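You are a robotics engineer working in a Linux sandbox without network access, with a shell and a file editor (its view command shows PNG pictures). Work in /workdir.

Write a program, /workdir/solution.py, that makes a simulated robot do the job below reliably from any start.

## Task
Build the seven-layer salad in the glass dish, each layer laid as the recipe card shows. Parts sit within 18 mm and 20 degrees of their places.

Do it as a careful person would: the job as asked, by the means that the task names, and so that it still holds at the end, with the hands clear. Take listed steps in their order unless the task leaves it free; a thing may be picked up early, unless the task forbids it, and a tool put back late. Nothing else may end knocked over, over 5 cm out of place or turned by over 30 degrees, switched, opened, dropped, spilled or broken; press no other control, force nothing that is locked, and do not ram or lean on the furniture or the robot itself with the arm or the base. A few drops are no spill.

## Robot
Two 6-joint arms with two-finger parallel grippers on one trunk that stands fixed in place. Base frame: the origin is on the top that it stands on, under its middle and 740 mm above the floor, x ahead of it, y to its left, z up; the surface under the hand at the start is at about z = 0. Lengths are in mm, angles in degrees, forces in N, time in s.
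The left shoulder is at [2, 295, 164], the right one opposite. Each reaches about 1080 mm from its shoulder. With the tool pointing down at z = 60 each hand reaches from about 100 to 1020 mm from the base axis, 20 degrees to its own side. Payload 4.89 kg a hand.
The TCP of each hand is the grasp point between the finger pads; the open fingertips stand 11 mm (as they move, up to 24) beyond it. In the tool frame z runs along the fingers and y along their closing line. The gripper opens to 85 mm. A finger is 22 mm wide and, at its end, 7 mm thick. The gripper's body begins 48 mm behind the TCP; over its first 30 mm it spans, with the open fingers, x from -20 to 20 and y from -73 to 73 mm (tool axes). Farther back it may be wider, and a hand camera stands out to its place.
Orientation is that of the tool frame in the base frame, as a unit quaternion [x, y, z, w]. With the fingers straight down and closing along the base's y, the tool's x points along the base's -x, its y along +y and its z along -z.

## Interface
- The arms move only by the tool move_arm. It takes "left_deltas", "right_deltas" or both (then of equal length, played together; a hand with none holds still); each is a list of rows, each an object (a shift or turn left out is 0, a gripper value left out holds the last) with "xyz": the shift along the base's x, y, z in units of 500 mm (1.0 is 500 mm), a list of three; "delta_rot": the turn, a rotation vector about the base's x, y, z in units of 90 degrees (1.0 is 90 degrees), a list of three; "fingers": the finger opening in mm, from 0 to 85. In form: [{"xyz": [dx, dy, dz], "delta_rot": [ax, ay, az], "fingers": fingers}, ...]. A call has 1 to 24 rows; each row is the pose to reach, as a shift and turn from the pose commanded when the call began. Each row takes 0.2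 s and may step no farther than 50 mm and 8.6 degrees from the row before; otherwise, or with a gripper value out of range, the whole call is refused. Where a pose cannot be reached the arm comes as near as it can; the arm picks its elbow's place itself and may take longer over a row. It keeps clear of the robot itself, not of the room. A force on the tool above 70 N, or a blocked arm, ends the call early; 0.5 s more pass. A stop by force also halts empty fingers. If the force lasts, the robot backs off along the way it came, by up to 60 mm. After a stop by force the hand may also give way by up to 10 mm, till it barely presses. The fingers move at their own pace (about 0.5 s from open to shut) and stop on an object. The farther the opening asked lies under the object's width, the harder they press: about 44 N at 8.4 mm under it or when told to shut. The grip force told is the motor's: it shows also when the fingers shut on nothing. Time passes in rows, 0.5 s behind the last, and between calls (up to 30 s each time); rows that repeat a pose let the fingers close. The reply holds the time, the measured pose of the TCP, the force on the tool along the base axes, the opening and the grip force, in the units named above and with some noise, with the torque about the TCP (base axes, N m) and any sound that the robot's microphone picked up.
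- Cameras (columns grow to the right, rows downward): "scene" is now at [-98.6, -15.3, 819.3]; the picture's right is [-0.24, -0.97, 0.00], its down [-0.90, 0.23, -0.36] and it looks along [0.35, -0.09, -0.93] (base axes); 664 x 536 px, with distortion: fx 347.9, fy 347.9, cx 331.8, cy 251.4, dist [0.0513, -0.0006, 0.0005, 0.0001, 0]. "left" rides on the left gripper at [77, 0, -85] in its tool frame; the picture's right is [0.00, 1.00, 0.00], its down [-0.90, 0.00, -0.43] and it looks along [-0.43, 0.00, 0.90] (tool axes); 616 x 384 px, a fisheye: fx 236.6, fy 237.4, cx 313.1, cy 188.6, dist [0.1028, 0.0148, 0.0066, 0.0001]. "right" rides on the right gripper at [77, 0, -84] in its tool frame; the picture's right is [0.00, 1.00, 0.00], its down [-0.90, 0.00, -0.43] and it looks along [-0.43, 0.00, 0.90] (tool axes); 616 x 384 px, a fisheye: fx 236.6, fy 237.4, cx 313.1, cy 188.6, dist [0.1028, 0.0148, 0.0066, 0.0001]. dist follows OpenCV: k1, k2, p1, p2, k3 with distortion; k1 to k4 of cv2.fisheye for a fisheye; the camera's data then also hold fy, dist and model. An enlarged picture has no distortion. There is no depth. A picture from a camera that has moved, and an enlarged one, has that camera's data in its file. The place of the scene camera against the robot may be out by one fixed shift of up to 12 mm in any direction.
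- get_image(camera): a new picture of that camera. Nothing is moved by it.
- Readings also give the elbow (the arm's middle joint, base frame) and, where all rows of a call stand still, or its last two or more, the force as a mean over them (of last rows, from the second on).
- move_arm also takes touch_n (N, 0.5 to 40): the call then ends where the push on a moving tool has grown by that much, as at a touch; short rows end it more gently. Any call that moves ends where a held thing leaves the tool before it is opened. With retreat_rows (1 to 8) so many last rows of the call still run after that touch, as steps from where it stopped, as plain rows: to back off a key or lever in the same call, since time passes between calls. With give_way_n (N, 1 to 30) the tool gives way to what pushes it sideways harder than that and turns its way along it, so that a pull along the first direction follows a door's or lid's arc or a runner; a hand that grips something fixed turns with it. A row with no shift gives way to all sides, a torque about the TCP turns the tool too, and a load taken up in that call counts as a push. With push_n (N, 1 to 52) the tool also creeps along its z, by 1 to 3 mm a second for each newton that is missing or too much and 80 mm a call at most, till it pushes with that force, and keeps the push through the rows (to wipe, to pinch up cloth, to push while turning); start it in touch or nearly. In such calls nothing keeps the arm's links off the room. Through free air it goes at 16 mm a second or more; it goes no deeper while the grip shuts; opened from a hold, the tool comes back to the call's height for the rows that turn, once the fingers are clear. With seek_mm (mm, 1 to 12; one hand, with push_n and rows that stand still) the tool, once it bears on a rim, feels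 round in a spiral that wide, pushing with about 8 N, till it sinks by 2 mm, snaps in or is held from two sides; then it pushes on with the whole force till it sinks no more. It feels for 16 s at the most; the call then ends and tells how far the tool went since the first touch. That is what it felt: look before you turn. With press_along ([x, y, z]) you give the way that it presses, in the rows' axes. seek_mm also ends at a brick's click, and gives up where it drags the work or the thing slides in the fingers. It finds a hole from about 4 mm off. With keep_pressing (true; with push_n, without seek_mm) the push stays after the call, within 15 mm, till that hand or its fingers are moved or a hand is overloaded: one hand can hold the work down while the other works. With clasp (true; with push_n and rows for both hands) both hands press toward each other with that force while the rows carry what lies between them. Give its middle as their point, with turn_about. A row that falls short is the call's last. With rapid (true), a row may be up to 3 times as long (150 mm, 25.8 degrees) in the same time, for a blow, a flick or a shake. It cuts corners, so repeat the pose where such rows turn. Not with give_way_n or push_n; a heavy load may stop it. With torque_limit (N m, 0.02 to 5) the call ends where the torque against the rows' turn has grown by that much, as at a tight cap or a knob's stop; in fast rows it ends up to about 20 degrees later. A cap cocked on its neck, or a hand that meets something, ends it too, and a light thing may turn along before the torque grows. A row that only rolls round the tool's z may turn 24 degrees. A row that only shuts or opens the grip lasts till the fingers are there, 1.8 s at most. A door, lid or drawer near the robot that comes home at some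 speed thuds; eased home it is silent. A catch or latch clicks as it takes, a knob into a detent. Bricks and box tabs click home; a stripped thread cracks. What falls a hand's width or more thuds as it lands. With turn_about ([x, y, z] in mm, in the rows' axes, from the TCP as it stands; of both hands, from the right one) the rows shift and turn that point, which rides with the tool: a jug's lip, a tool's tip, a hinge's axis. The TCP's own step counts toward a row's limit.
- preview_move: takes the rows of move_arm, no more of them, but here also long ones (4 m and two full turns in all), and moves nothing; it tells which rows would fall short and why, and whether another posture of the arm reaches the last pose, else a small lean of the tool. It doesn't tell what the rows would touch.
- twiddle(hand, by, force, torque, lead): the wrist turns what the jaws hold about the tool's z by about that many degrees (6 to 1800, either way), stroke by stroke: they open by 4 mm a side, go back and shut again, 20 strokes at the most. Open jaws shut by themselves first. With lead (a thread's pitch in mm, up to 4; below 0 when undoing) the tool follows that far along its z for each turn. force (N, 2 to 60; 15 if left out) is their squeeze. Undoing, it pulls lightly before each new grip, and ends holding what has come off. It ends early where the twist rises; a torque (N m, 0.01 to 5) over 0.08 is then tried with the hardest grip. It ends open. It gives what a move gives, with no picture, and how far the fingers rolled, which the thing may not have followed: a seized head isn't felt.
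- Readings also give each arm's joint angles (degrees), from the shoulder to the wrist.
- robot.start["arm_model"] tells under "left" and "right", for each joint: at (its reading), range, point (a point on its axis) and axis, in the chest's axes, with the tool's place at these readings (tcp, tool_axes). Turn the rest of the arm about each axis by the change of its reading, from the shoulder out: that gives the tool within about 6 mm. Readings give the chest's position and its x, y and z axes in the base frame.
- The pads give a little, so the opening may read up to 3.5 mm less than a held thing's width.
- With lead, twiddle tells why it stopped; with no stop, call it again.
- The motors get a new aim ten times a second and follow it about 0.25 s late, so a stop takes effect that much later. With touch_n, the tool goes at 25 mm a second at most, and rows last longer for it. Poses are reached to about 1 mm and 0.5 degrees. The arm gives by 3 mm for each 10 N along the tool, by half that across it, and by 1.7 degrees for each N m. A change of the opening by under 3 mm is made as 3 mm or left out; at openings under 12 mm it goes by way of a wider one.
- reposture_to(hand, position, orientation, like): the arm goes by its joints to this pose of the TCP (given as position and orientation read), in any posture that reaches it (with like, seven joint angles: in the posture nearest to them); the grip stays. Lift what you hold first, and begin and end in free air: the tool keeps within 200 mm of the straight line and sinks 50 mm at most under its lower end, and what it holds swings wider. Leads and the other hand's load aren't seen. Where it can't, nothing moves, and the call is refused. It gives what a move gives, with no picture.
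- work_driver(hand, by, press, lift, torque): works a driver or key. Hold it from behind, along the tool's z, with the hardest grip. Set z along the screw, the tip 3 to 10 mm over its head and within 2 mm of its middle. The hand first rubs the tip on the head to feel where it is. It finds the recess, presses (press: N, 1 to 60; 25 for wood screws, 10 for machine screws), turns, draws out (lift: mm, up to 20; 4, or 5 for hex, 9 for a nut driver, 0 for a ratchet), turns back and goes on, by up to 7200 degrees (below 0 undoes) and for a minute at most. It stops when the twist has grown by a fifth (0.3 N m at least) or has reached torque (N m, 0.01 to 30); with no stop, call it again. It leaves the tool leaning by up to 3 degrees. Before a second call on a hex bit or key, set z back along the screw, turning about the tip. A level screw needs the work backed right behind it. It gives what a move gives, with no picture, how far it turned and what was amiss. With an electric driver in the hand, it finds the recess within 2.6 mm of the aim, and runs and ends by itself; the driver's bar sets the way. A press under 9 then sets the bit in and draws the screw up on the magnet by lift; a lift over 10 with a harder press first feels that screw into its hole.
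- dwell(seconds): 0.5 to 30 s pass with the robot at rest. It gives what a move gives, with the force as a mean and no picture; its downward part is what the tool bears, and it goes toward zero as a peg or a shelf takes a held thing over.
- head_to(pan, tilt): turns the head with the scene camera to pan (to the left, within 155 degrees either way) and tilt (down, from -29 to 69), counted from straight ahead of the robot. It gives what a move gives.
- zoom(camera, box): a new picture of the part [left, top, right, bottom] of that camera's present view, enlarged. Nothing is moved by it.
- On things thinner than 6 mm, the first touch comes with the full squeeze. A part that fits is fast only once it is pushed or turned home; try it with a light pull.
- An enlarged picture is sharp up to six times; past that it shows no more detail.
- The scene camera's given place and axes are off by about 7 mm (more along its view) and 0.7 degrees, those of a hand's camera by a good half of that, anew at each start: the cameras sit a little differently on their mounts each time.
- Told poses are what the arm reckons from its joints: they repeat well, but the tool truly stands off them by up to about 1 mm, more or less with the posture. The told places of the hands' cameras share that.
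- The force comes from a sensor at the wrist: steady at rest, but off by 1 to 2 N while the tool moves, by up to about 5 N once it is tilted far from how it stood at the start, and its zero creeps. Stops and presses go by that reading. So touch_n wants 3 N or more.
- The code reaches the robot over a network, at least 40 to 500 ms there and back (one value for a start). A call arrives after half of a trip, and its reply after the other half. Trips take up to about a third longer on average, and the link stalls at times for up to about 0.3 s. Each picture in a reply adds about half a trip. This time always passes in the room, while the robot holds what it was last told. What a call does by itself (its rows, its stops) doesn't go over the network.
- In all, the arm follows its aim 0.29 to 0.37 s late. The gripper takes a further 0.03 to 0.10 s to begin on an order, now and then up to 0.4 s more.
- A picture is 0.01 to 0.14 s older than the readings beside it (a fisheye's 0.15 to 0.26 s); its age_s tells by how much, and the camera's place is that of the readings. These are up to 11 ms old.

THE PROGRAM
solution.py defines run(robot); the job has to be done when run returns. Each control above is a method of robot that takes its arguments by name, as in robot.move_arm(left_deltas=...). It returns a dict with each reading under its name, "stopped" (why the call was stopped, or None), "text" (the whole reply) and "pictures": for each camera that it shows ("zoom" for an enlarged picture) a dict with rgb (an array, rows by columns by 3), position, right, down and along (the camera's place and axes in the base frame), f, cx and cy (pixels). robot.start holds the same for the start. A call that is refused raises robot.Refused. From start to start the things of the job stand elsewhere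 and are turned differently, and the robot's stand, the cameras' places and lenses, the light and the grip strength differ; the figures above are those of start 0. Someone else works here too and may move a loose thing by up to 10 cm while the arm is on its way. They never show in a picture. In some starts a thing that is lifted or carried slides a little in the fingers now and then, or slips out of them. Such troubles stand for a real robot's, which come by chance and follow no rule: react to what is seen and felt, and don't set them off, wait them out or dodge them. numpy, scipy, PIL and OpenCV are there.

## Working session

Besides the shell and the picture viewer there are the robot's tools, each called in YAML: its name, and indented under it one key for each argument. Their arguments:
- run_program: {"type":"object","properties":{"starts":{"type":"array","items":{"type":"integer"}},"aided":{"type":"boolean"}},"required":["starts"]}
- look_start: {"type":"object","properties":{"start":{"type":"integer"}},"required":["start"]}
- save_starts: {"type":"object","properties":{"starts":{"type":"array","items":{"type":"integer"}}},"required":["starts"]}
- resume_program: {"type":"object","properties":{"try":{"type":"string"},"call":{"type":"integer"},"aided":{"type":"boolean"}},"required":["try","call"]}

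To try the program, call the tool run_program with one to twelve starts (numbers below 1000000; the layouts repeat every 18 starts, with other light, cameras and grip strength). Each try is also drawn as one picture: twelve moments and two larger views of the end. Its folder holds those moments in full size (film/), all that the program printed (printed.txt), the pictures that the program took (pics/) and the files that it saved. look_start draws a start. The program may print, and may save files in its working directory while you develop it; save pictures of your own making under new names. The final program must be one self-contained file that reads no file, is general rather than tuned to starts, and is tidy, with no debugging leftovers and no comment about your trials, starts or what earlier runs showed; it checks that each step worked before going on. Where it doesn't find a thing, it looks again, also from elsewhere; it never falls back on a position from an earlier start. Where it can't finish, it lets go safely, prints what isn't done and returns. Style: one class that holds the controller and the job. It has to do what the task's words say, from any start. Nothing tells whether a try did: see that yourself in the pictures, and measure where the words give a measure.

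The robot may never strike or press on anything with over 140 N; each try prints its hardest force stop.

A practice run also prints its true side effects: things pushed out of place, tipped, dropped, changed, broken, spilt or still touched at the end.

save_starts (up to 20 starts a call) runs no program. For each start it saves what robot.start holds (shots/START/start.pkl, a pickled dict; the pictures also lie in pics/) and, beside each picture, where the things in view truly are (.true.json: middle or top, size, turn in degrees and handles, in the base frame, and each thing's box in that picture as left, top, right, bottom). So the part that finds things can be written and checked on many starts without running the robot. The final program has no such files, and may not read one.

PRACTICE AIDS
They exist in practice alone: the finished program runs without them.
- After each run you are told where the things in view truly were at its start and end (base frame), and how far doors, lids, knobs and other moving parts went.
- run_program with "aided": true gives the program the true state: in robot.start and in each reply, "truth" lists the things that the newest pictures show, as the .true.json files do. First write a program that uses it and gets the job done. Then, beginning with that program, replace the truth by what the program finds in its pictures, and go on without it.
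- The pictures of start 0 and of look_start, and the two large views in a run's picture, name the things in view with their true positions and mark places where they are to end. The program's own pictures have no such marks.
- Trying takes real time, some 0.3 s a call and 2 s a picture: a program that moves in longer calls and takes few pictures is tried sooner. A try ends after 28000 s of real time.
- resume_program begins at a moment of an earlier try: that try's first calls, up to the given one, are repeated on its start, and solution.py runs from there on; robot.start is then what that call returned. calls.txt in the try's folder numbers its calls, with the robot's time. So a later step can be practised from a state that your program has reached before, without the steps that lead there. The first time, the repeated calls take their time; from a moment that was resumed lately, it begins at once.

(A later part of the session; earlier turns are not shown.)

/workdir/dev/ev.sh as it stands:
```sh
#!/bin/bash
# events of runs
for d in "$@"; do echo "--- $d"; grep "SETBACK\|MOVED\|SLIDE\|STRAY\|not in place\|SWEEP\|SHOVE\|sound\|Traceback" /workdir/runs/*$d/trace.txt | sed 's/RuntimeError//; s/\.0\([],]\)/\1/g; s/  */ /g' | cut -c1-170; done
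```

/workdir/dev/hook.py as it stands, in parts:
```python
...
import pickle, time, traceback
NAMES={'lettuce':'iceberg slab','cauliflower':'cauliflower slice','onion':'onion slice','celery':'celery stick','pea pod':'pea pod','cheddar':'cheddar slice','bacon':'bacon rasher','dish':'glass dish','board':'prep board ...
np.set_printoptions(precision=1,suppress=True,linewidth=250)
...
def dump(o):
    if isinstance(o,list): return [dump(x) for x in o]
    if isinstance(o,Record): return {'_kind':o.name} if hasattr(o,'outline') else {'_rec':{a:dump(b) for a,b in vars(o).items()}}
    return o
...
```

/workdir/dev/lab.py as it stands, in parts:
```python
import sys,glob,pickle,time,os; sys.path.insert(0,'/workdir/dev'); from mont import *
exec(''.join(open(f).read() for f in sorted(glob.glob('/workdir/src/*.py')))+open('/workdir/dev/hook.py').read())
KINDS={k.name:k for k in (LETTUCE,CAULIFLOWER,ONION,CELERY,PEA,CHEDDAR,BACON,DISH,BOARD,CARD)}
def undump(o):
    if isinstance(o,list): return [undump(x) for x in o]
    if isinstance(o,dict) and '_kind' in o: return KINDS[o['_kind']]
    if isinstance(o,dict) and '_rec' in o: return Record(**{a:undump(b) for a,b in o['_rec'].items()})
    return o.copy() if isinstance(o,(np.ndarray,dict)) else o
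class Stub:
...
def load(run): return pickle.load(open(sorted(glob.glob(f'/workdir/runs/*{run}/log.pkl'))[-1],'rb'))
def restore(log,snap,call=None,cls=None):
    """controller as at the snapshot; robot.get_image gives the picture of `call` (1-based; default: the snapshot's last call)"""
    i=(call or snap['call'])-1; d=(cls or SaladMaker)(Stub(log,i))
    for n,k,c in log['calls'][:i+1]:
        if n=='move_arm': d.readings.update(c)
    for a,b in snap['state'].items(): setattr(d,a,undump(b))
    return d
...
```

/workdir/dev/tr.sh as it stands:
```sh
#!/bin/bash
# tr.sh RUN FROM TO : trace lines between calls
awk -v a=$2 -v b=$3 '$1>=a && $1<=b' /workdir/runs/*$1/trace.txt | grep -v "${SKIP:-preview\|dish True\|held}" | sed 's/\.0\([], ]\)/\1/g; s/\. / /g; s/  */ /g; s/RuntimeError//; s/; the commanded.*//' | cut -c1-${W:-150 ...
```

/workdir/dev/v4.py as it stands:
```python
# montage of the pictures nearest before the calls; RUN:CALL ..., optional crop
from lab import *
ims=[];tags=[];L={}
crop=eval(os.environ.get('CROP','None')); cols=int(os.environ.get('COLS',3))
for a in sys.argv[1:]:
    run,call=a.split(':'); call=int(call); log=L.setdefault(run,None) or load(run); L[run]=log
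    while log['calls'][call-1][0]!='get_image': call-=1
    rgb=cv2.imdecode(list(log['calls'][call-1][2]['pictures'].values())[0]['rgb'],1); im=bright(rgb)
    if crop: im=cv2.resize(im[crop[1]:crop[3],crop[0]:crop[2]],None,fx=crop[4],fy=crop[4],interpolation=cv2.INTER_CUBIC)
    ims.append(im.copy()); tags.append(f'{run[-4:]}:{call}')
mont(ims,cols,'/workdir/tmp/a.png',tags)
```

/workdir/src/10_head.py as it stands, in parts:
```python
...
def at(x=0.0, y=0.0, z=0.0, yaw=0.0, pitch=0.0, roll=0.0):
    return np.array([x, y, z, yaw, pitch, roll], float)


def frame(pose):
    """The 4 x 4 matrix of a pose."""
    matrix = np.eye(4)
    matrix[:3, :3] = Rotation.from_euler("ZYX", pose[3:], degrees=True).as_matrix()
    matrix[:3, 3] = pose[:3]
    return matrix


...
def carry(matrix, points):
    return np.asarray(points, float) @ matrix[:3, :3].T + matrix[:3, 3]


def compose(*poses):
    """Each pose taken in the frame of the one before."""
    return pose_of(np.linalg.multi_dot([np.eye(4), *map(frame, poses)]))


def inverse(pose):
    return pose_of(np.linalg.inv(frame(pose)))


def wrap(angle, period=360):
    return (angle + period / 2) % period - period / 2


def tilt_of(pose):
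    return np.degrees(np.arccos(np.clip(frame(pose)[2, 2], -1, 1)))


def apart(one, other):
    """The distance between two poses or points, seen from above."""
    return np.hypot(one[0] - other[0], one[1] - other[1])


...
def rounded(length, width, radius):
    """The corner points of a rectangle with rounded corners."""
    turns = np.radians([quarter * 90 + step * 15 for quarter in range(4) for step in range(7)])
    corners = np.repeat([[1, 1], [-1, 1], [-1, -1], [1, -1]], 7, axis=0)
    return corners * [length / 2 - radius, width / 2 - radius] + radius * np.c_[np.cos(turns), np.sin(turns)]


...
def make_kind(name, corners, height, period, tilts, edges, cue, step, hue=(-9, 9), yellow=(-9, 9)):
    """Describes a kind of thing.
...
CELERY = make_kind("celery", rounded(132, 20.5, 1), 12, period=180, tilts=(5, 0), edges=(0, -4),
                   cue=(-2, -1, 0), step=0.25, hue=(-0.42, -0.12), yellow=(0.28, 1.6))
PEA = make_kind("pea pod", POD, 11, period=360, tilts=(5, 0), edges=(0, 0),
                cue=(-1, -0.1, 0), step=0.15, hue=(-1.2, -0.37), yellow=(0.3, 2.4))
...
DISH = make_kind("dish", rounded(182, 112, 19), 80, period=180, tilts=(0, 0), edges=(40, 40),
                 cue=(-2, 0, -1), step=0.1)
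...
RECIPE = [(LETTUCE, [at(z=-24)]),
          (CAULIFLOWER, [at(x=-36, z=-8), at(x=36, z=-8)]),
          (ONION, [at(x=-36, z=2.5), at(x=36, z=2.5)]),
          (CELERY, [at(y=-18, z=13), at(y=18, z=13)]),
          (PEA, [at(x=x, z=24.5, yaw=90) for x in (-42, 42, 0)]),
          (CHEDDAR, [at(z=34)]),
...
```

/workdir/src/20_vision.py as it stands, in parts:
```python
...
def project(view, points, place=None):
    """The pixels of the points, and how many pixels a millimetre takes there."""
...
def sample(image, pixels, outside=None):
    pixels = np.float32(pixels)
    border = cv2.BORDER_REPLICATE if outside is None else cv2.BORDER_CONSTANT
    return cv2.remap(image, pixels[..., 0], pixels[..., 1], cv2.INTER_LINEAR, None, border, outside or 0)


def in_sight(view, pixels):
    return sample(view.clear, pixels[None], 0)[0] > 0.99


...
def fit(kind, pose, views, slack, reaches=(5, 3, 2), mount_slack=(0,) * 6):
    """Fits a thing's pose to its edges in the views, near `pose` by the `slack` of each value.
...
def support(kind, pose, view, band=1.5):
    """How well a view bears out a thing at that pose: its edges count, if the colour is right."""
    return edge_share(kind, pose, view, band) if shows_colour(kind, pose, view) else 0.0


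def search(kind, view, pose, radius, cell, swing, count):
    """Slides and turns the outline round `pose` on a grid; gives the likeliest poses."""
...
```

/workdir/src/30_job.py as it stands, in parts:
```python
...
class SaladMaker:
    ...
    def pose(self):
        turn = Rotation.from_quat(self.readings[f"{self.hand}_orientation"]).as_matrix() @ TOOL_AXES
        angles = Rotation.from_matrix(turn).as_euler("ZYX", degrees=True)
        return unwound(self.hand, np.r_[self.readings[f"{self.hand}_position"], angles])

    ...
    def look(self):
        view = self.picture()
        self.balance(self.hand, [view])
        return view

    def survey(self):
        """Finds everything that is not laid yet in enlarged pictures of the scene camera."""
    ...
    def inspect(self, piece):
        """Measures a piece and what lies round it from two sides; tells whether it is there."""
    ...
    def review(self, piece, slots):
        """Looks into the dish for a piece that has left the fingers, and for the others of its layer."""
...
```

```bash
cd /workdir/dev; python3 - <<'E'
from lab import *
log=load('024_start1051')
for i in range(432,450):
    n,k,c=log['calls'][i-1]
    T=[(t['centre'],t['yaw'],t['tilt'],t.get('size')) for t in c.get('truth') or [] if t['name']=='bacon rasher']
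    print(i,n,c.get('time_s'),c.get('right_position'),c.get('right_width'),c.get('right_finger_force'),c.get('right_contact_force'),T[-1:] if n=='move_arm' else '', 'sound' in c['text'])
E
grep -l "broken" /workdir/runs/*/printed.txt | head; grep -h "fingers 1[5-8]\.[0-9]->" /workdir/runs/0{18,20,24}*/trace.txt | awk '{print $4,$5,$6}' | sort -k3,3n | awk '{printf "%s%s:%s ",$1,$2,$3}'; CROP="(150,60,470,384,1.2)" COLS=3 python3 v4.py 024_start1051:431 024_start1051:437 024_start1051:442 024_start1051:446 024_start1045:417 024_start1045:420
```

```text
432 move_arm 527.1 [273.2, -475.4, 44.6] 32.5 0.0 [0.0, 0.2, -0.4] [([255.0, -44.0, 82.0], -10.0, 0, [124.0, 21.0, 8.0])] False
433 move_arm 529.0 [273.3, -470.3, 33.8] 32.5 0.0 [-0.6, 0.6, 0.0] [([255.0, -44.0, 82.0], -10.0, 0, [124.0, 21.0, 8.0])] False
434 move_arm 531.0 [272.6, -470.3, 33.9] 19.6 15.4 [-0.9, 0.0, -0.2] [([255.0, -44.0, 82.0], -10.0, 0, [124.0, 21.0, 8.0])] False
435 move_arm 532.4 [272.6, -469.9, 48.6] 19.6 15.1 [0.3, 0.8, -1.2] [([255.0, -44.0, 82.0], -10.0, 0, [124.0, 21.0, 8.0])] False
436 move_arm 533.9 [273.2, -470.4, 134.4] 19.6 15.1 [-0.5, 0.7, -0.7] [([255.0, -44.0, 82.0], -10.0, 0, [124.0, 21.0, 8.0])] False
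437 get_image None None None None None  False
438 preview_move None None None None None  False
439 preview_move None None None None None  False
440 preview_move None None None None None  False
441 move_arm 537.3 [293.7, -33.1, 185.2] 17.7 4.0 [0.2, -0.3, 0.7] [([255.0, -44.0, 82.0], -10.0, 0, [124.0, 21.0, 8.0])] False
442 get_image None None None None None  False
443 preview_move None None None None None  False
444 move_arm 538.9 [261.6, -7.0, 168.0] 17.7 4.7 [0.2, -0.7, 1.3] [([255.0, -44.0, 82.0], -10.0, 0, [124.0, 21.0, 8.0])] False
445 move_arm 541.8 [261.7, -7.3, 118.0] 17.7 5.1 [-0.1, -0.4, 1.5] [([255.0, -44.0, 82.0], -10.0, 0, [124.0, 21.0, 8.0])] False
446 get_image None None None None None  False
447 move_arm 544.2 [261.4, -8.0, 108.0] 17.7 4.7 [0.4, -1.0, 1.7] [([255.0, -44.0, 81.0], -11.0, 0, [124.0, 21.0, 8.0])] False
448 move_arm 545.6 [261.4, -7.9, 107.9] 25.2 0.1 [0.2, -0.8, 1.1] [([255.0, -44.0, 82.0], -11.0, 0, [124.0, 21.0, 8.0])] False
449 move_arm 546.9 [261.7, -7.8, 120.0] 25.2 0.0 [-1.0, 0.5, -0.1] [([255.0, -44.0, 82.0], -11.0, 0, [124.0, 21.0, 8.0])] False
16.5->19.9:6.6 16.5->20.0:7.2 16.5->20.0:7.4 16.5->20.0:7.4 16.5->20.0:7.5 16.5->19.9:7.9 16.5->20.0:7.9 16.5->20.0:8.3 16.5->20.0:8.6 16.5->20.0:8.8 16.5->20.1:8.9 16.5->20.0:9.0 16.5->20.0:9.1 16.5->20.1:9.2 16.5->20.0:9.3 16.5->20.0:9.5 16.5->20.0:9.7 16.5->20.2:10.8 16.5->20.0:10.9 16.5->20.0:11.0 16.5->20.1:11.0 16.5->20.1:11.0 16.5->20.0:11.2 16.5->20.0:11.2 16.5->20.0:11.8 16.5->20.0:11.8 16.5->20.1:12.0 16.5->20.1:12.1 16.5->19.6:12.2 16.5->20.1:12.2 16.5->19.5:12.3 16.5->19.8:12.3 16.5->20.0:12.3 16.5->19.7:12.4 16.5->20.0:12.4 16.5->19.8:12.5 16.5->20.0:12.5 16.5->19.6:12.7 16.5->19.5:12.9 16.5->20.0:12.9 16.5->19.6:13.3 16.5->19.1:13.5 16.5->20.0:13.6 16.5->19.5:13.7 16.5->19.6:13.7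 16.5->19.7:13.8 16.5->19.6:13.9 16.5->20.2:13.9 16.5->20.0:14.0 16.5->19.5:14.1 16.5->19.6:15.4 16.5->19.5:15.9 16.5->19.6:16.6 16.5->19.2:17.3 16.5->19.6:18.1 
```

View /workdir/tmp/a.png

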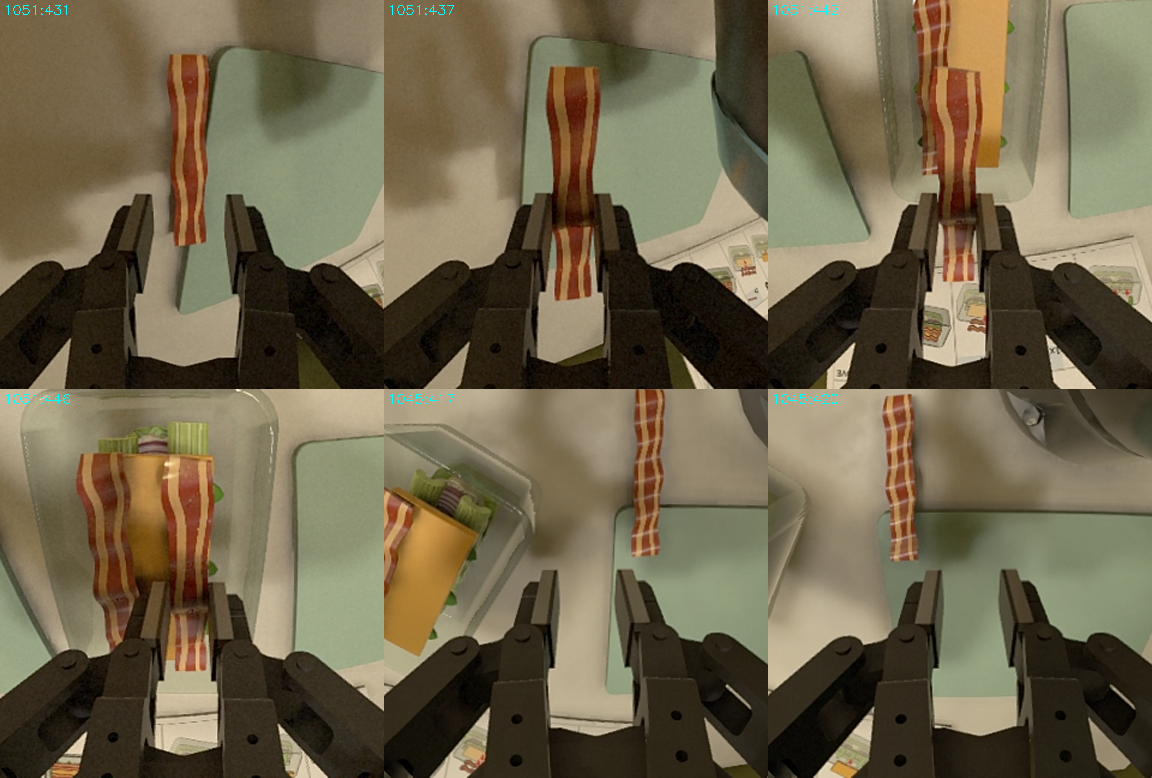

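```bash
cd /workdir/dev; python3 - <<'E'
import glob,re,numpy as np
for f in sorted(glob.glob('/workdir/runs/024*/trace.txt')):
    D={}
    for l in open(f):
        m=re.search(r'== (\w+)(?: pod)? (left|right)',l)
        if m: kind,hand=m[1][:3],m[2][0]
        m=re.search(r'fingers ([\d.]+)-> ([\d.]+) ([\d.]+)',l)
        if m and float(m[3])>0.5: D.setdefault(hand,[]).append(f'{kind}{float(m[2])-float(m[1]):.1f}:{float(m[3])/(float(m[2])-float(m[1])):.1f}')
    for h in D: print(f[-14:-10],h,' '.join(D[h]))
E
```

```text
1044 l let5.2:2.6 cau4.5:2.4 pea6.2:2.8 pea6.2:2.6
1044 r cau4.5:2.2 oni3.9:2.4 oni3.9:2.3 cel5.2:2.7 cel5.2:2.6 pea6.2:2.5 che0.9:2.2 bac3.5:2.4 bac3.5:2.5
1045 l let5.3:2.6 cau4.4:2.5 cel5.2:2.7 pea6.3:2.9 che0.9:2.4
1045 r cau4.0:2.7 oni3.7:2.9 oni2.5:3.1 cel4.8:2.9 pea6.3:2.9 pea6.3:2.9 bac3.5:2.8 bac3.5:2.7
1046 l let4.9:4.1 cau4.0:3.4 cau4.2:3.1 oni2.5:2.6 oni2.5:3.8 cel5.6:3.6 pea6.3:3.8 pea5.9:4.2 pea6.3:4.0 che0.9:2.1 bac3.1:4.3
1046 r cel5.2:3.5 che0.5:4.6 bac3.5:3.5
1047 l let4.9:4.0 cau4.0:3.3 cau3.8:3.8 oni3.0:4.2 oni3.3:3.7 cel5.2:3.9 pea6.3:3.5 pea6.3:4.2 che0.9:2.1 bac3.5:3.7
1047 r cel4.8:4.3 pea6.3:3.4 che-0.3:-9.0 bac3.1:4.1
1048 l let5.3:2.7 cau4.4:2.6 cau4.4:2.5 oni3.4:1.9 oni4.1:2.2 cel5.2:2.3 pea6.3:2.4 pea6.3:2.3 pea6.3:2.3 bac3.5:2.5
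1048 r cel6.0:2.4 cel5.2:2.3 che0.5:5.6 bac3.5:2.7
1049 l let5.0:4.4 cau0.6:4.2 cau3.5:4.3 oni2.5:3.6 cel5.2:4.3 cel4.9:3.9 pea5.8:3.9 pea5.8:4.1
1049 r cau3.8:3.7 oni2.6:3.6 pea6.5:3.5 che0.6:3.7 bac3.0:4.7 bac3.0:4.1
1050 l let4.7:4.4 cau3.8:3.3 cau3.8:3.6 oni3.0:3.3 oni3.0:3.4 pea5.9:3.9 pea6.2:3.5 che-0.6:-4.0
1050 r cel5.1:3.5 cel5.1:3.5 pea5.9:3.7 che0.8:3.5 che0.8:2.5 bac3.7:3.8 bac3.7:2.9
1051 l let4.9:4.6 cau3.7:4.5 cau3.7:4.5 oni2.9:5.5 oni2.6:3.4 cel5.2:5.2 pea5.9:6.4 pea5.9:6.4
1051 r cel5.2:4.5 pea5.9:6.4 che-0.7:-4.0 bac3.1:5.4 bac3.1:5.0
1052 l let5.3:2.7 cau4.4:2.3 cau4.4:2.2 oni2.9:2.0 oni3.3:2.6 cel5.6:2.1 pea6.3:2.1 pea6.3:2.1
1052 r cel5.6:2.6 pea6.3:2.1 che0.9:1.9 bac3.5:2.6 bac3.5:2.1
1053 l let4.8:4.3 let4.8:4.3 cau4.1:3.6 cau4.4:3.1 oni3.0:3.3 oni3.0:3.4 pea6.3:3.4 pea6.0:3.7 pea6.0:3.8
1053 r cel4.9:4.2 cel4.9:4.3 che0.5:5.2 bac3.0:4.6 bac3.6:3.3
1054 l let5.0:3.9 cau4.0:3.1 cau4.0:3.1 oni2.5:3.2 oni3.9:2.9 cel4.9:3.4 pea6.3:3.3 pea6.3:3.3
1054 r cel5.5:3.7 pea6.3:3.2 che0.9:3.2 bac3.0:4.3 bac3.5:3.1
1061 l let5.1:5.2 cau3.5:4.8 oni3.1:4.8 oni3.1:4.8 cel4.7:5.3 pea5.9:5.6 bac3.0:5.3
1061 r cau3.5:3.4 cel4.7:5.2 cel5.1:4.8 pea6.3:4.8 pea6.3:4.9 che0.4:6.7 bac2.6:5.2
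```

```bash
cd /workdir/dev; grep -h "slipped out" ../runs/0{1[2-9],2[0-4]}*/printed.txt | sort | uniq -c; ls -d ../runs/0{1[2-9],2[0-4]}* | wc -l; python3 - <<'E'
from lab import *
for run in ('024_start1046','024_start1047','024_start1050'):
    log=load(run); L=open(glob.glob(f'/workdir/runs/{run}/trace.txt')[0]).read().split('\n')
    for l in L:
        if 'cheddar slipped' in l:
            j=int(l.split()[0]); a=max(int(x.split()[0]) for x in L if 'fingers 5' in x and int(x.split()[0])<j and float(x.split()[5])>0.5)
            print(run)
            for i in range(a,j+1):
                n,k,c=log['calls'][i-1]
                if n not in('move_arm','dwell'): continue
                if n=='move_arm': h=list(k)[0][:-7]
                T=[(t['centre'],t['yaw'],t['tilt']) for t in c.get('truth') or [] if t['name']=='cheddar slice']
                print('  ',i,n[:4],c.get('time_s'),c[h+'_position'],c[h+'_width'],c[h+'_finger_force'],c[h+'_contact_force'][2],T)
E
```

```text
      1 Setback: the cauliflower slipped out.
      5 Setback: the celery slipped out.
      8 Setback: the cheddar slipped out.
      3 Setback: the lettuce slipped out.
      2 Setback: the onion slipped out.
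      8 Setback: the pea pod slipped out.
54
024_start1046
   370 move 477.1 [438.4, -281.5, 32.5] 50.8 2.3 2.2 [([433.0, -280.0, 15.0], -76.0, 17)]
   371 move 478.6 [438.0, -281.5, 46.5] 50.8 1.9 -0.2 [([432.0, -280.0, 29.0], -76.0, 17)]
   372 move 480.3 [438.1, -279.5, 135.5] 50.4 1.7 -0.2 [([433.0, -279.0, 118.0], -76.0, 18)]
   376 move 484.4 [310.6, -60.1, 200.0] 50.8 2.4 -1.1 [([310.0, -60.0, 177.0], 4.0, 1)]
   379 move 485.9 [320.1, -37.6, 187.6] 50.0 0.0 -0.9 [([311.0, -62.0, 4.0], 3.0, 0)]
   380 dwel 487.0 [320.1, -37.5, 187.6] 50.0 0.1 -0.5 [([311.0, -62.0, 4.0], 3.0, 0)]
024_start1047
   362 move 446.5 [442.1, -320.9, 33.3] 50.0 2.7 3.4 [([437.0, -322.0, 15.0], -112.0, 14)]
   363 move 447.9 [441.0, -320.9, 47.3] 49.6 2.2 -0.4 [([436.0, -322.0, 29.0], -112.0, 14)]
   364 move 449.4 [441.6, -320.6, 135.5] 49.6 2.2 -0.4 [([437.0, -322.0, 117.0], -112.0, 14)]
   368 move 452.1 [259.7, -38.7, 185.5] 48.8 0.0 0.1 [([295.0, -135.0, 51.0], -100.0, 35)]
   369 dwel 453.1 [259.8, -38.6, 185.5] 48.8 0.0 -0.2 [([295.0, -135.0, 51.0], -100.0, 35)]
024_start1050
   365 move 610.1 [372.6, -409.4, 34.4] 51.1 2.8 3.2 [([373.0, -410.0, 16.0], 79.0, 0)]
   366 move 611.9 [372.2, -409.1, 48.6] 50.8 1.1 -0.1 [([373.0, -409.0, 30.0], 79.0, 0)]
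   367 move 613.7 [372.3, -409.0, 134.9] 50.4 0.1 0.6 [([372.0, -410.0, 16.0], 78.0, 0)]
   368 dwel 615.2 [372.5, -409.0, 134.9] 50.4 0.1 0.4 [([372.0, -410.0, 16.0], 78.0, 0)]
024_start1050
   384 move 647.6 [372.4, -409.1, 35.3] 49.7 2.4 2.3 [([372.0, -410.0, 16.0], 79.0, 0)]
   385 move 649.4 [372.6, -409.1, 49.2] 49.3 3.0 -1.7 [([372.0, -409.0, 30.0], 79.0, 0)]
   386 move 651.4 [372.6, -409.7, 135.1] 51.5 0.1 -0.5 [([372.0, -410.0, 16.0], 79.0, 0)]
   387 dwel 652.9 [372.6, -409.7, 135.0] 51.5 0.1 -0.4 [([372.0, -410.0, 16.0], 79.0, 0)]
```

```bash
cd /workdir/dev; ls; cat e_held.py; for f in e_insp*.py e_rev*.py e_surv*.py; do [ -f $f ] && { echo "## $f"; cat $f; }; done; nproc; ls ../runs/*/log.pkl | wc -l
```

```text
base.py
collect.py
data.py
e_cauli.py
e_colour.py
e_free.py
e_held.py
e_held2.py
e_held3.py
e_inspect.py
e_inspect2.py
e_model.py
e_plan.py
e_rest.py
e_slide.py
ed.py
ev.sh
hook.py
lab.py
mk.sh
mont.py
pv.py
q.py
replay.py
rs.py
stats.py
t1.py
t2.py
tr.sh
v1.py
v2.py
v3.py
v4.py
vt.py
x_drag.py
x_squeeze.py
# replays all carries with variants of the in-hand tracker
from lab import *
from multiprocessing import Pool
def edge_share(kind,pose,view,band=1.5,part=slice(None)):
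    edge=find_edges(kind,pose,view,3)
    on,shown=(edge.weight*np.exp(-(edge.miss/max(band,band/edge.scale))**4))[part],edge.shown[part]
    return float(on.sum()/max(shown.sum(),.6*len(shown)))
def variant(k,known,own,shifts,margin,zs,cost):
    kind=SHADED_CAULIFLOWER if k is CAULIFLOWER else k
    slack,ends=at(8,1,zs,10*(kind is SHADED_CAULIFLOWER),4),np.abs(kind.normals[:,0])>.7
    def merit(p,band=1.5): return (edge_share(kind,p,own,band)+edge_share(kind,p,own,band,ends))/2-cost*apart(p,known)
    best=max((fit(kind,known+at(x=s),[own],slack,(7,4,2.5)) for s in shifts),key=merit)
    return best if merit(best)>max(.5,merit(known,2.5)+margin) else known
V={'none':None,'local':((0,),.12,.4,.002),'local_z':((0,),.12,3,.002),'local_z0':((0,),0,3,.002),'pm8':((0,-8,8),.12,.4,.01),'wide':((0,-12,12,-24,24),.12,.4,.002)}
def one(f):
    log=pickle.load(open(f,'rb')); out=[]; last=None
    for sn in log['snaps']:
        if sn['tag']!='held': continue
        d=restore(log,sn); k=d.held.kind
        key=tuple(d.held.taken)
        if key!=last: last=key; P={v:d.held.pose.copy() for v in V}
        if log['calls'][sn['call']-1][0]!='get_image': continue
        view=d.look(); hand=frame(d.pose()); own=copied(view); own.place=np.linalg.inv(hand)@view.place
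        T=[t for t in d.robot.truth if t['name']==NAMES[k.name]]
        if not T: continue
        t=min(T,key=lambda t:np.linalg.norm(t['centre']-hand[:3,3])); tp=carry(np.linalg.inv(hand),t['centre'])
        if np.linalg.norm(tp)>60: continue
        row={}
        for v,a in V.items():
            if a: P[v]=variant(k,P[v],own,*a)
            row[v]=(apart(P[v],tp),P[v][2]-tp[2],tilt_of(compose(d.pose(),P[v]))-t['tilt'])
        out.append((f.split('/')[-2],sn['call'],k.name,row))
    return out
if __name__=='__main__':
    F=sorted(glob.glob('/workdir/runs/01[58]_*/log.pkl')+glob.glob('/workdir/runs/020_*/log.pkl'))
    R=sum(Pool().map(one,F),[]); pickle.dump(R,open('/workdir/tmp/held.pkl','wb'))
    for v in V:
        A=np.abs([r[3][v] for r in R]); print(v,len(A),'xy>3,5,10',[(A[:,0]>x).sum() for x in (3,5,10)],'z>2.5,4',[(A[:,1]>x).sum() for x in (2.5,4)],'tilt>5,8',[(A[:,2]>x).sum() for x in (5,8)])
## e_inspect.py
from lab import *
class Off(Dev):
    def look_at(s,*a,**k):
        r=s.robot
        while True:
            r.i+=1; n,_,c=r.log_['calls'][r.i]
            if n=='move_arm': s.readings.update(c)
            if n=='get_image': r.truth=c.get('truth') or []; return s.look()
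    def snap(s,*a,**k): pass
for run in sys.argv[1:]:
    log=load(run)
    for sn in log['snaps']:
        if sn['tag']!='inspect': continue
        d=restore(log,sn,cls=Off); d.robot.log_=log; p=undump(sn['piece']); p=min(d.loose,key=lambda q:apart(q.pose,p.pose)); t0=time.time()
        try: r=SaladMaker.inspect(d,p)
        except Exception as e: r=repr(e)[:60]
        print(run[-4:],sn['call'],p.kind.name[:5],d.hand[0],r,d.err(p.kind,p.pose),f'{time.time()-t0:.1f}s')
## e_inspect2.py
from lab import *
class Off(Dev):
    def look_at(s,*a,**k):
        r=s.robot
        while True:
            r.i+=1; n,_,c=r.log_['calls'][r.i]
            if n=='move_arm': s.readings.update(c)
            if n=='get_image': r.truth=c.get('truth') or []; return s.look()
    def snap(s,*a,**k): pass
for run in sys.argv[1:]:
    log=load(run)
    for sn in log['snaps']:
        if sn['tag']!='inspect': continue
        d=restore(log,sn,cls=Off); d.robot.log_=log; p=undump(sn['piece']); p=min(d.loose,key=lambda q:apart(q.pose,p.pose)); t0=time.time()
        try: r=SaladMaker.inspect(d,p)
        except Exception as e: r=repr(e)[:60]
        print(run[-4:],sn['call'],p.kind.name[:5],d.hand[0],r,d.err(p.kind,p.pose).split('ERR')[-1],'|',*[f'z{q[2]:.0f} t{tilt_of(q):.0f} {c:.2f};' for q,c in zip(*getattr(d,'dbg',([],[])))])
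2
64
```

```bash
cd /workdir/dev; cp -r ../src ../tmp/src_024; sed -i "s#glob.glob('/workdir/src/\*.py')#glob.glob('/workdir/'+os.environ.get('SRC','src')+'/*.py')#" lab.py
cat > reg.py <<'E'
# reg.py inspect|review|survey|held RUNGLOB... : replays logged pictures through the present code, prints outliers
from lab import *
from multiprocessing import Pool
class Off(SaladMaker):
    def next_view(s):
        r=s.robot
        while True:
            r.i+=1; n,_,c=r.log['calls'][r.i]
            if n=='move_arm': s.readings.update(c)
            if n=='get_image': r.truth=c.get('truth') or []; return s.look()
    def look_at(s,*a,**k): return s.next_view()
    def stand(s,p): return False
    def park(s): pass
def error(d,kind,pose):
    T=[t for t in d.robot.truth if t['name']==NAMES[kind.name]]
    if not T: return None
    t=min(T,key=lambda t:np.linalg.norm(pose[:3]-t['centre']))
    return apart(pose,t['centre']),abs(pose[2]-t['centre'][2]),abs(wrap(pose[3]-t['yaw']-(90 if kind is PEA else 0),(180 if kind is PEA else kind.period) or 1e-6)),abs(tilt_of(pose)-min(t['tilt'],180-t['tilt']))
def one(a):
    mode,f=a; log=pickle.load(open(f,'rb')); out=[]; run=f.split('/')[-2]; run=run[:4]+run[-4:]
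    if mode=='survey':
        class R(Stub):
            def get_image(s,**k):
                while True:
                    s.i+=1
                    if s.log['calls'][s.i][0] in('get_image','zoom'): return Stub.get_image(s)
            zoom=get_image
        d=Off(R(log,-1)); d.survey(); d.robot.truth=[t for n,k,c in log['calls'][:d.robot.i+1] for t in c.get('truth') or []]
        e=error(d,DISH,d.dish.pose); t=[t for t in d.robot.truth if t['name']=='glass dish'][0]; sh=at(*(np.array(t['centre'])-d.dish.pose[:3])[:2])
        for k,S in RECIPE:
            P=[p for p in d.loose if p.kind is k]
            out+=[(run,0,k.name,error(d,k,p.pose+sh)) for p in P]+[(run,0,k.name,None)]*(len(S)-len(P))
        return out
    for sn in log['snaps']:
        if sn['tag']!=mode: continue
        d=restore(log,sn,cls=Off)
        if mode=='inspect':
            p=undump(sn['piece']); p=min(d.loose,key=lambda q:apart(q.pose,p.pose))
            try: r=d.inspect(p)
            except RuntimeError: r=False
            out.append((run,sn['call'],p.kind.name,error(d,p.kind,p.pose) if r else None))
        if mode=='review':
            p=d.unchecked=min(d.loose,key=lambda q:apart(q.pose,d.unchecked.pose)+99*(q.kind is not d.unchecked.kind))
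            if apart(p.pose,d.dish.pose)>=170: continue
            S=[S for k,S in RECIPE if k is p.kind][0]
            for q in d.laid: q.slot=next(s for k,S_ in RECIPE for s in S_ if k is q.kind and np.allclose(s,q.slot))
            layer=[q for q in d.laid if q.kind is p.kind]+[p]
            try: d.review(p,S)
            except (RuntimeError,IndexError): out.append((run,sn['call'],'dish',None)); continue
            for q in layer:
                laid=any(q is x for x in d.laid); out.append((run,sn['call'],q.kind.name,error(d,q.kind,compose(d.dish.pose,q.pose)) if laid else None))
    return out
if __name__=='__main__':
    mode=sys.argv[1]; F=sorted(sum((glob.glob(f'/workdir/runs/{g}*/log.pkl') for g in sys.argv[2:]),[])); t0=time.time()
    R=sum(Pool(2).map(one,[(mode,f) for f in F],1),[]); lim={'survey':(25,99,15,99),'inspect':(2.6,2.6,4,5),'review':(4,4,5,99)}[mode]
    print('MISS',*[f'{r[0]}:{r[1]}{r[2][:3]}' for r in R if r[3] is None])
    print('OFF',*[f'{r[0]}:{r[1]}{r[2][:3]}{np.round(r[3]).astype(int).tolist()}'.replace(' ','') for r in R if r[3] and np.any(np.array(r[3])>lim)])
    A=np.array([r[3] for r in R if r[3]]); print(len(R),'median',np.median(A,0).round(2).tolist(),'p95',np.percentile(A,95,0).round(2).tolist(),f'{time.time()-t0:.0f}s')
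E
export OMP_NUM_THREADS=1 OPENBLAS_NUM_THREADS=1; for m in inspect review survey; do python3 reg.py $m 020 024; done
```

```text
MISS 020_1034:371cel 020_1035:275cel 024_1047:376che
OFF 020_1034:233cel[2,7,1,5] 020_1034:239cel[2,9,2,8] 020_1034:249cel[6,3,3,7] 020_1034:255cel[7,0,5,13] 020_1034:265cel[5,3,3,7] 020_1034:271cel[6,2,3,8] 020_1034:281cel[6,2,4,9] 020_1034:287cel[1,13,0,44] 020_1034:339cel[5,3,3,5] 020_1034:345cel[6,41,2,23] 020_1034:355cel[6,2,4,10] 020_1034:361cel[3,7,1,2] 020_1035:220cel[1,7,0,0] 020_1035:259cel[1,7,0,0] 020_1035:284cel[1,8,0,0] 020_1035:290cel[1,6,0,0] 020_1035:300cel[20,0,1,1] 020_1035:315cel[1,6,0,0] 020_1035:321cel[23,0,3,1] 020_1035:346cel[1,7,0,0] 020_1035:352cel[19,0,3,1] 024_1045:414bac[11,1,0,1] 024_1048:212cel[2,6,0,0] 024_1061:24let[1,5,0,5] 024_1061:106cau[1,2,43,6] 024_1061:141cau[1,0,46,0]
368 median [0.84, 0.0, 0.34, 0.0] p95 [2.0, 1.65, 1.2, 1.44] 128s
MISS 020_1029:319pea 020_1034:214cel 020_1035:213cel 020_1037:194oni 020_1040:384che 020_1043:43let 024_1046:380che 024_1047:369che 024_1048:193cel 024_1048:239cel 024_1048:275cel 024_1049:70cau 024_1051:450bac 024_1053:43let 024_1061:134cau 024_1061:234cel
OFF 024_1047:439bac[54,1,0,1] 024_1047:473bac[36,0,1,0] 024_1052:247cel[5,0,0,0]
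446 median [0.78, 0.0, 0.25, 0.0] p95 [1.56, 0.5, 0.91, 0.0] 53s
MISS
OFF 024_1061:0let[40,3,0,3] 024_1061:0cau[34,3,1,2] 024_1061:0cau[33,3,1,1] 024_1061:0oni[27,4,0,2] 024_1061:0oni[29,4,0,2] 024_1061:0cel[36,3,1,2] 024_1061:0cel[34,3,1,3] 024_1061:0che[26,2,0,1] 024_1061:0bac[26,3,2,6] 024_1061:0bac[30,9,0,3]
299 median [3.36, 3.0, 0.5, 1.82] p95 [9.74, 9.0, 1.61, 6.03] 101s
```

```bash
cd /workdir/dev; ./ev.sh 024_start1048 024_start1049 024_start1053; cat > fin.py <<'E'
# fin.py RUNGLOB : final true state of each run against the recipe (last sighting of each piece in the dish)
from lab import *
for f in sorted(sum((glob.glob(f'/workdir/runs/{g}*/log.pkl') for g in sys.argv[1:]),[])):
    log=pickle.load(open(f,'rb')); T=[c['truth'] for n,k,c in log['calls'] if c.get('truth')]
    if not T: continue
    dish=None; best={}
    for ts in T:
        for t in ts:
            if t['name']=='glass dish': dish=at(*t['centre'],t['yaw'])
        if dish is None: continue
        for k,S in RECIPE:
            for t in ts:
                if t['name']!=NAMES[k.name]: continue
                own=compose(inverse(dish),at(*t['centre'],t['yaw']+(90 if k is PEA else 0)))
                if abs(own[0])<90 and abs(own[1])<55 and abs(own[2]-S[0][2])<4:
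                    j=min(range(len(S)),key=lambda j:apart(S[j],own)); best[k.name,j]=(apart(S[j],own),wrap(own[3]-S[j][3],min(k.period,180) or 1e-6),t['tilt'])
    bad=[f'{k.name[:4]}{j}:'+(str(np.round(best[k.name,j]).astype(int).tolist()) if (k.name,j) in best else 'none') for k,S in RECIPE for j in range(len(S)) if (k.name,j) not in best or np.any(np.abs(best[k.name,j])>(7,7,7))]
    print(f.split('/')[-2],len(log['calls']),*bad)
E
python3 fin.py 024
```

```text
--- 024_start1048
 191 303 SLIDE celery stick [ 0.2 0.2 -22.3] -> [ 0.4 14.2 -112.3] tilt 163 w 13.6 tcp [210.9 -83.7 184.2]
 193 304 SETBACK ('the celery slipped out')
 196 306 not in place [38.2 13.8 1.6] ERR [ 0.7 -0.5 12.8] yaw 0.1 tilt 6/163
 196 306 STRAY at [211.7 -69.5 84.8 3.1 -6.3 0. ] ERR [ 0.7 -0.5 12.8] yaw 0.1 tilt 6/163
 218 342 not in place [35.7 14.9 1.8] ERR [-1.4 1.2 6. ] yaw 0.0 tilt 17/163
 242 377 not in place [-2.7 18.3 -0.7] ERR [-2.7 0.4 16.4] yaw -0.4 tilt 11/175
 242 377 STRAY at [170.3 -64.6 69.4 0.6 -11.4 0. ] ERR [-2.7 0.4 16.4] yaw -0.4 tilt 11/175
 278 425 not in place [-2.6 18.5 -0.7] ERR [-2.4 0.6 15.2] yaw -0.4 tilt 10/175
 278 425 STRAY at [170.6 -64.4 68.2 0.6 -10.2 0. ] ERR [-2.4 0.6 15.2] yaw -0.4 tilt 10/175
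 365 572 MOVED pea pod [238, -505, 17] 63.0 0 -> [214, -467, 17] 63.0 0 tcp [ 240.1 -499.4 49.1] -> [ 215.7 -461.6 49.1]
 367 574 SHOVE True pea pod [ 237.6 -504. 17.5 152.8] by [-24.4 37.8 0. 0. ] ERR [-0.8 0.8 -0.5] yaw -0.2 tilt 0/0
--- 024_start1049
 63 87 MOVED cauliflower slice [241, 93, 18] -104.0 0 -> [288, 97, 18] -98.0 0 tcp [239.9 91.5 80.6] -> [240.7 92.2 48.5]
 66 92 MOVED cauliflower slice [289, 97, 18] -98.0 0 -> [280, 99, 18] -98.0 0 tcp [241.2 91.6 39.9] -> [242.5 91.1 43.5]
 69 94 SETBACK ('the cauliflower slipped out')
--- 024_start1053
 41 59 SLIDE iceberg slab [ -0. 0.1 -22.5] -> [ 27. 56.7 -167.8] tilt 0 w 49.6 tcp [265.5 152.6 189.5]
 43 60 SETBACK ('the lettuce slipped out')
 71 92 SETBACK ('the lettuce is no longer where it was seen')
 81 100 SETBACK ('the lettuce is no longer where it was seen')
 227 264 SLIDE onion slice [ 0.3 0.2 -18. ] -> [ -0.6 -6.9 -106.9] tilt 0 w 49.9 tcp [235.8 15.9 149.9]
 229 265 SETBACK ('the onion slipped out')
024_start1044 452
024_start1045 447 baco1:[12, 0, 0]
024_start1046 499
024_start1047 479 baco0:[55, 0, 1]
024_start1048 504 cele1:[1, 0, 179]
024_start1049 467
024_start1050 483
024_start1051 462 cele1:[8, 0, 0]
024_start1052 441
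024_start1053 490
024_start1054 442
024_start1061 935 caul1:[3, 44, 0] ched0:[11, -3, 0] baco0:[9, -3, 0]
```

```bash
cd /workdir/dev; SKIP="preview\|dish True" W=140 ./tr.sh 024_start1048 196 300; CROP="(150,0,470,320,1.2)" COLS=3 python3 v4.py 024_start1048:215 024_start1048:218 024_start1048:227 024_start1048:242 024_start1048:251 020_start1035:226
```

```text
 196 306 not in place [38.2 13.8 1.6] ERR [ 0.7 -0.5 12.8] yaw 0.1 tilt 6/163
 196 306 STRAY at [211.7 -69.5 84.8 3.1 -6.3 0 ] ERR [ 0.7 -0.5 12.8] yaw 0.1 tilt 6/163
 212 335 calib right [-3.7 0.9 -2.6 0.3 0.4 -0 ] shift [ 8.7 -14.1] white [ 12.6 -28.3 0 ] at [174.3 -83.5 40 1.2 0 0 ] ERR [0.3 0.5 0 ] yaw
 212 335 == celery right [211.7 -69.5 84.8 3.1 -6.3 0 ]
 218 342 inspect True at [209.6 -67.8 78 3 -17.3 0 ] ERR [-1.4 1.2 6 ] yaw 0 tilt 17/163
 218 342 not in place [35.7 14.9 1.8] ERR [-1.4 1.2 6 ] yaw 0 tilt 17/163
 219 342 plan4 [ 203.3 -68.2 98.4 -177 17.3 0 ] hold [ -0 -0 -21.4 180 0 0 ] open 41 0.1s
 224 354 fingers 14.0-> 20 14.2 [1.8, -0.1, 1.2] z 98.6
 227 357 held [ -0 -0 -21.4 180 0 0 ] sup 0.37 w 20 f 13.6 ERR [-0.9 -0.3 6.2] yaw -0.3 tilt 17/163
 231 360 held [ -0 -0 -21.4 180 0 0 ] sup 0.42 w 20 f 14.2 ERR [0.2 0.2 6.8] yaw 0.3 tilt 0/178
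 235 367 held [ -0 -0 -21.4 180 0 0 ] sup 0.49 w 20 f 14.2 ERR [1.1 0.6 6.4] yaw 0.3 tilt 0/178
 236 370 move: stopped in row 5 (right hand): the force on the tool changed by as much as was asked
 237 371 fingers 25.5-> 26 0.1 [0, 0, 0.2] z 80.7
 242 377 not in place [-2.7 18.3 -0.7] ERR [-2.7 0.4 16.4] yaw -0.4 tilt 11/175
 242 377 STRAY at [170.3 -64.6 69.4 0.6 -11.4 0 ] ERR [-2.7 0.4 16.4] yaw -0.4 tilt 11/175
 242 377 == celery right [170.3 -64.6 69.4 0.6 -11.4 0 ]
 248 382 inspect True at [171.3 -66.4 53 1.1 0 -0 ] ERR [-1.7 -1.4 0 ] yaw 0.1 tilt 0/175
 248 382 laid [-1.8 16.4 -0.1] ERR [-1.7 -1.4 0 ] yaw 0.1 tilt 0/175
 248 382 == celery right [200.1 218.9 18 -79.1 0 -0 ]
 254 390 inspect True at [200 221.1 18 -79.2 0 -0 ] ERR [-0 1.1 0 ] yaw -0.2 tilt 0/0
 255 390 plan4 [200 221.1 39.4 100.8 0 0 ] hold [ 0 0 -21.4 -180 0 0 ] open 41 0.1s
 260 400 fingers 14.0-> 19.2 12 [-0.2, -0.3, 0.2] z 39.7
 263 404 held [ 0 0 -21.4 -180 0 0 ] sup 0.58 w 19.2 f 11.6 ERR [-0.5 0.5 -0.2] yaw 0.3 tilt 0/1
 267 408 held [ 0 0 -21.4 -180 0 0 ] sup 0.42 w 19.2 f 11.7 ERR [-0.5 -0.2 0.6] yaw 0.5 tilt 0/1
 271 415 held [ 0 0 -21.4 -180 0 0 ] sup 0.54 w 19.2 f 12.1 ERR [-0.2 0 1.1] yaw -0.1 tilt 0/1
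 273 420 fingers 25.5-> 25.2 0 [0.1, -0.7, 0.7] z 75.5
 278 425 not in place [-2.6 18.5 -0.7] ERR [-2.4 0.6 15.2] yaw -0.4 tilt 10/175
 278 425 laid [ 0.5 -17.7 0.1] ERR [0.5 0.6 0 ] yaw -0.6 tilt 0/0
 278 425 STRAY at [170.6 -64.4 68.2 0.6 -10.2 0 ] ERR [-2.4 0.6 15.2] yaw -0.4 tilt 10/175
 282 440 == celery left [170.6 -64.4 68.2 0.6 -10.2 0 ]
 288 446 inspect True at [172.1 -63.4 53 1.4 0 -0 ] ERR [-0.9 1.6 0 ] yaw 0.4 tilt 0/175
 288 446 laid [-1.1 19.4 0.2] ERR [-0.9 1.6 0 ] yaw 0.4 tilt 0/175
 288 446 == pea pod left [ 191.4 -344.5 14.5 -8.5 3.4 0 ]
 294 453 inspect True at [ 191.3 -349.8 17.5 -6.7 0 -0 ] ERR [ 0.3 -0.8 -0.5] yaw 0.3 tilt 0/0
 298 453 plan4 [ 191.3 -349.8 38.5 173.3 0 0 ] hold [ -0 -0 -21 -180 0 0.] open 35 0.1s
```

View /workdir/tmp/a.png

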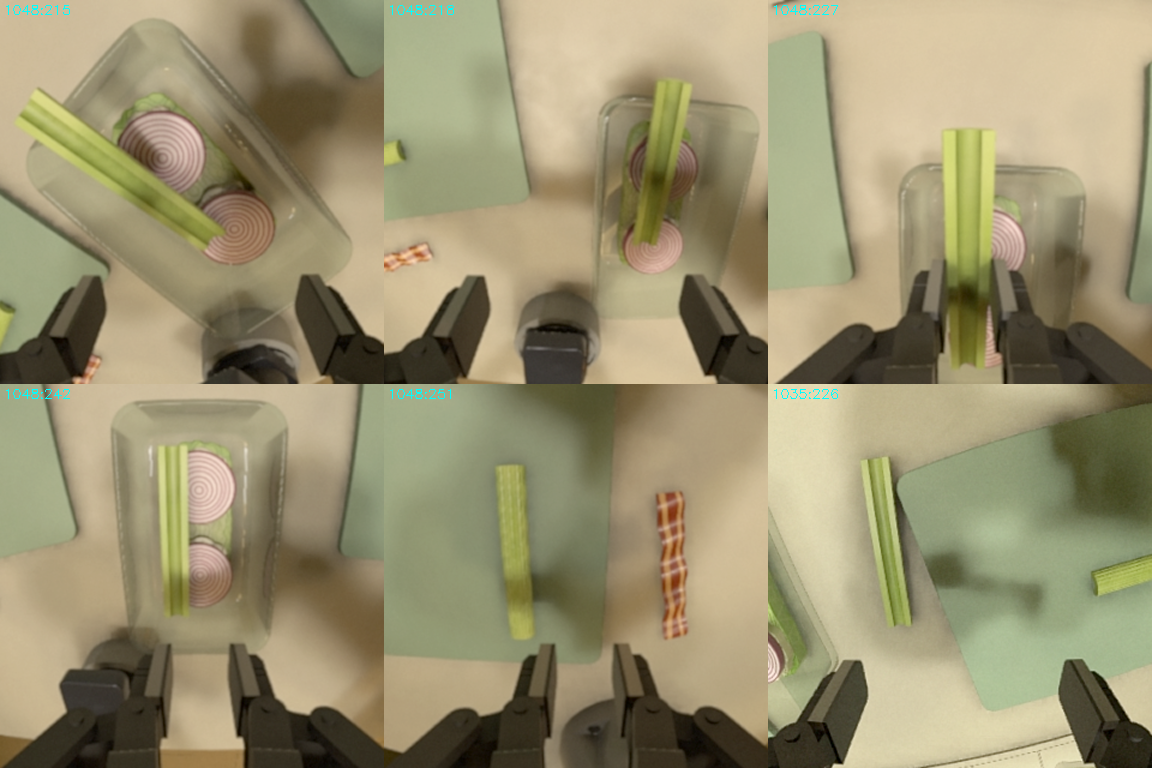

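```bash
cd /workdir/dev; cat > e_groove.py <<'E'
from lab import *
from multiprocessing import Pool
HOLLOW=make_kind("h",rounded(132,20.5,1),12,period=180,tilts=(5,0),edges=(6,6),cue=(-2,-1,0),step=.25,hue=(-.42,-.12),yellow=(.28,1.6))
def prof(pose,view,z):
    g=np.dstack([*np.meshgrid(np.arange(-56,57,4.),np.arange(-9,9.1,1.5)),np.full((13,29),z)])
    px=project(view,carry(frame(pose),g.reshape(-1,3)))[0]; ok=in_sight(view,px).reshape(13,29).all(0)
    if ok.sum()<8: return None
    b=sample(view.tones,px[None])[0].reshape(13,29,3)[:,ok]
    return np.median(b-b.mean(0),1)
def one(f):
    log=pickle.load(open(f,'rb')); out=[]
    for i,(n,k,c) in enumerate(log['calls'],1):
        if n!='get_image' or k['camera']=='scene' or not c.get('truth'): continue
        sn=[s for s in log['snaps'] if s['call']<=i]
        if not sn: continue
        sn=sn[-1]
        if not (sn['tag']=='inspect' and sn['piece']['_rec']['kind']['_kind']=='celery' and i-sn['call']<=7 or sn['tag']=='review' and i-sn['call']<6 and sn['state']['unchecked']['_rec']['kind']['_kind']=='celery'): continue
        d=restore(log,sn,i)
        if d.hand!=k['camera'] or d.hand not in d.mounts: continue
        v=d.look(); near=(undump(sn['piece']) if sn['tag']=='inspect' else d.unchecked).pose
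        T=[t for t in c['truth'] if t['name']=='celery stick']
        if not T: continue
        t=min(T,key=lambda t:apart(t['centre'],near))
        if 8<t['tilt']<170: continue
        p=fit(CELERY,at(*t['centre'],t['yaw']),[v],CELERY.slack*[1,1,1,1,2,2],(8,5,3,2,1.5))
        if support(CELERY,p,v)<.4: continue
        pr=prof(p,v,0)
        if pr is not None: out.append((f.split('/')[-2][-4:],i,t['tilt'],pr))
    return out
R=sum(Pool(2).map(one,sorted(glob.glob('/workdir/runs/02[04]_*/log.pkl')+glob.glob('/workdir/runs/018_*/log.pkl'))),[]); pickle.dump(R,open('/workdir/tmp/groove.pkl','wb'))
for name,S in (('up',[r for r in R if r[2]<90]),('hollow',[r for r in R if r[2]>90])):
    A=np.array([r[3] for r in S]); print(name,len(S))
    for ch in range(3): print('  ',(np.median(A[:,:,ch],0)*100).round().astype(int))
    b=A[:,:,2]; g=np.minimum(b[:,:3].max(1),b[:,-3:].max(1))-b[:,3:10].min(1); print('  groove',np.percentile(g*100,[0,2,10,50,90,98,100]).round())
E
python3 e_groove.py
```

```text
up 114
   [ 1  1  1  0  0 -1 -1  0  0  0  0  0 -1]
   [ 1  0 -2  1 -4 -7 -5  0 -2 -2  5  5 15]
   [-16  -5  -1   4   2   3   4   5   4   3   5   1  -6]
  groove [-51. -43. -12.  -4.   4.  46.  68.]
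hollow 32
   [ 3  2  1 -1 -2 -1 -2 -2 -2 -1  1  2  4]
   [ 21  13   9  -6  -8   3   3  -6 -16 -21   8  11  14]
   [ 10  14  11  -3  -7  -1   1  -5  -8 -16   8  13   3]
  groove [ 1.  2.  3. 35. 48. 51. 53.]
```

```bash
cd /workdir/dev; python3 - <<'E'
import pickle,numpy as np
R=pickle.load(open('/workdir/tmp/groove.pkl','rb'))
for r in R:
    b=r[3][:,2]; g=min(b[:3].max(),b[-3:].max())-b[3:10].min()
    if (r[2]<90 and g>.07) or (r[2]>90 and g<.25): print(r[:3],round(g*100),(b*100).round().astype(int))
E
```

```text
('1034', 236, 0) 12 [ 10  23  15  22  15   4   9   4  -3 -22 -26 -38 -11]
('1034', 242, 0) 27 [ 11  23  15  21  13   3   9   3  -6 -20 -25 -38   7]
('1034', 252, 0) 61 [ 19  23  15  13   8 -10  -3 -22 -19 -38 -27  -2  38]
('1034', 274, 0) 18 [ 11  23  13  16  14   7   3   5 -11 -16 -38 -27   3]
('1034', 284, 0) 27 [  7  16   9  14   9   3   1   4  -1 -11 -33 -27  27]
('1034', 290, 0) 68 [ 21  26  19  18  13  -7   2 -21 -17 -42 -35 -12  25]
('1034', 358, 0) 26 [  6  14   6  13   9   6   1   5  -2 -12 -32 -19  21]
('1034', 364, 0) 53 [ 23  28  21  19  13  -4   3 -20 -17 -42 -30  -7  11]
('1035', 290, 179) 1 [-19 -17  -4   6  14   8   0  -5   3  16  16  15 -27]
('1035', 296, 179) 4 [-22 -16  -3   5  13   7   0  -7   4  16  17  14 -28]
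('1035', 321, 179) 3 [-19 -16  -3   8  16   7   1  -6   3  14  15  15 -27]
('1035', 327, 179) 4 [-20 -14  -3   7  15   8   0  -7   1  16  16  16 -27]
('1035', 352, 179) 2 [-20 -16  -3   6  15   7   0  -5   3  16  16  15 -24]
('1035', 358, 179) 3 [-20 -14  -3   7  16   9   0  -6   1  15  14  13 -27]
('1045', 229, 0) 8 [-11  -5   4   2   7   5   4   2   6  -4   6   0 -15]
('1048', 245, 175) 24 [-18  12  19  23  10  -1   0   2  -2 -14 -20 -19  10]
('1061', 210, 0) 12 [-15 -10   5  -4  -1  -7  11   0   5   1  14  -1  -6]
```

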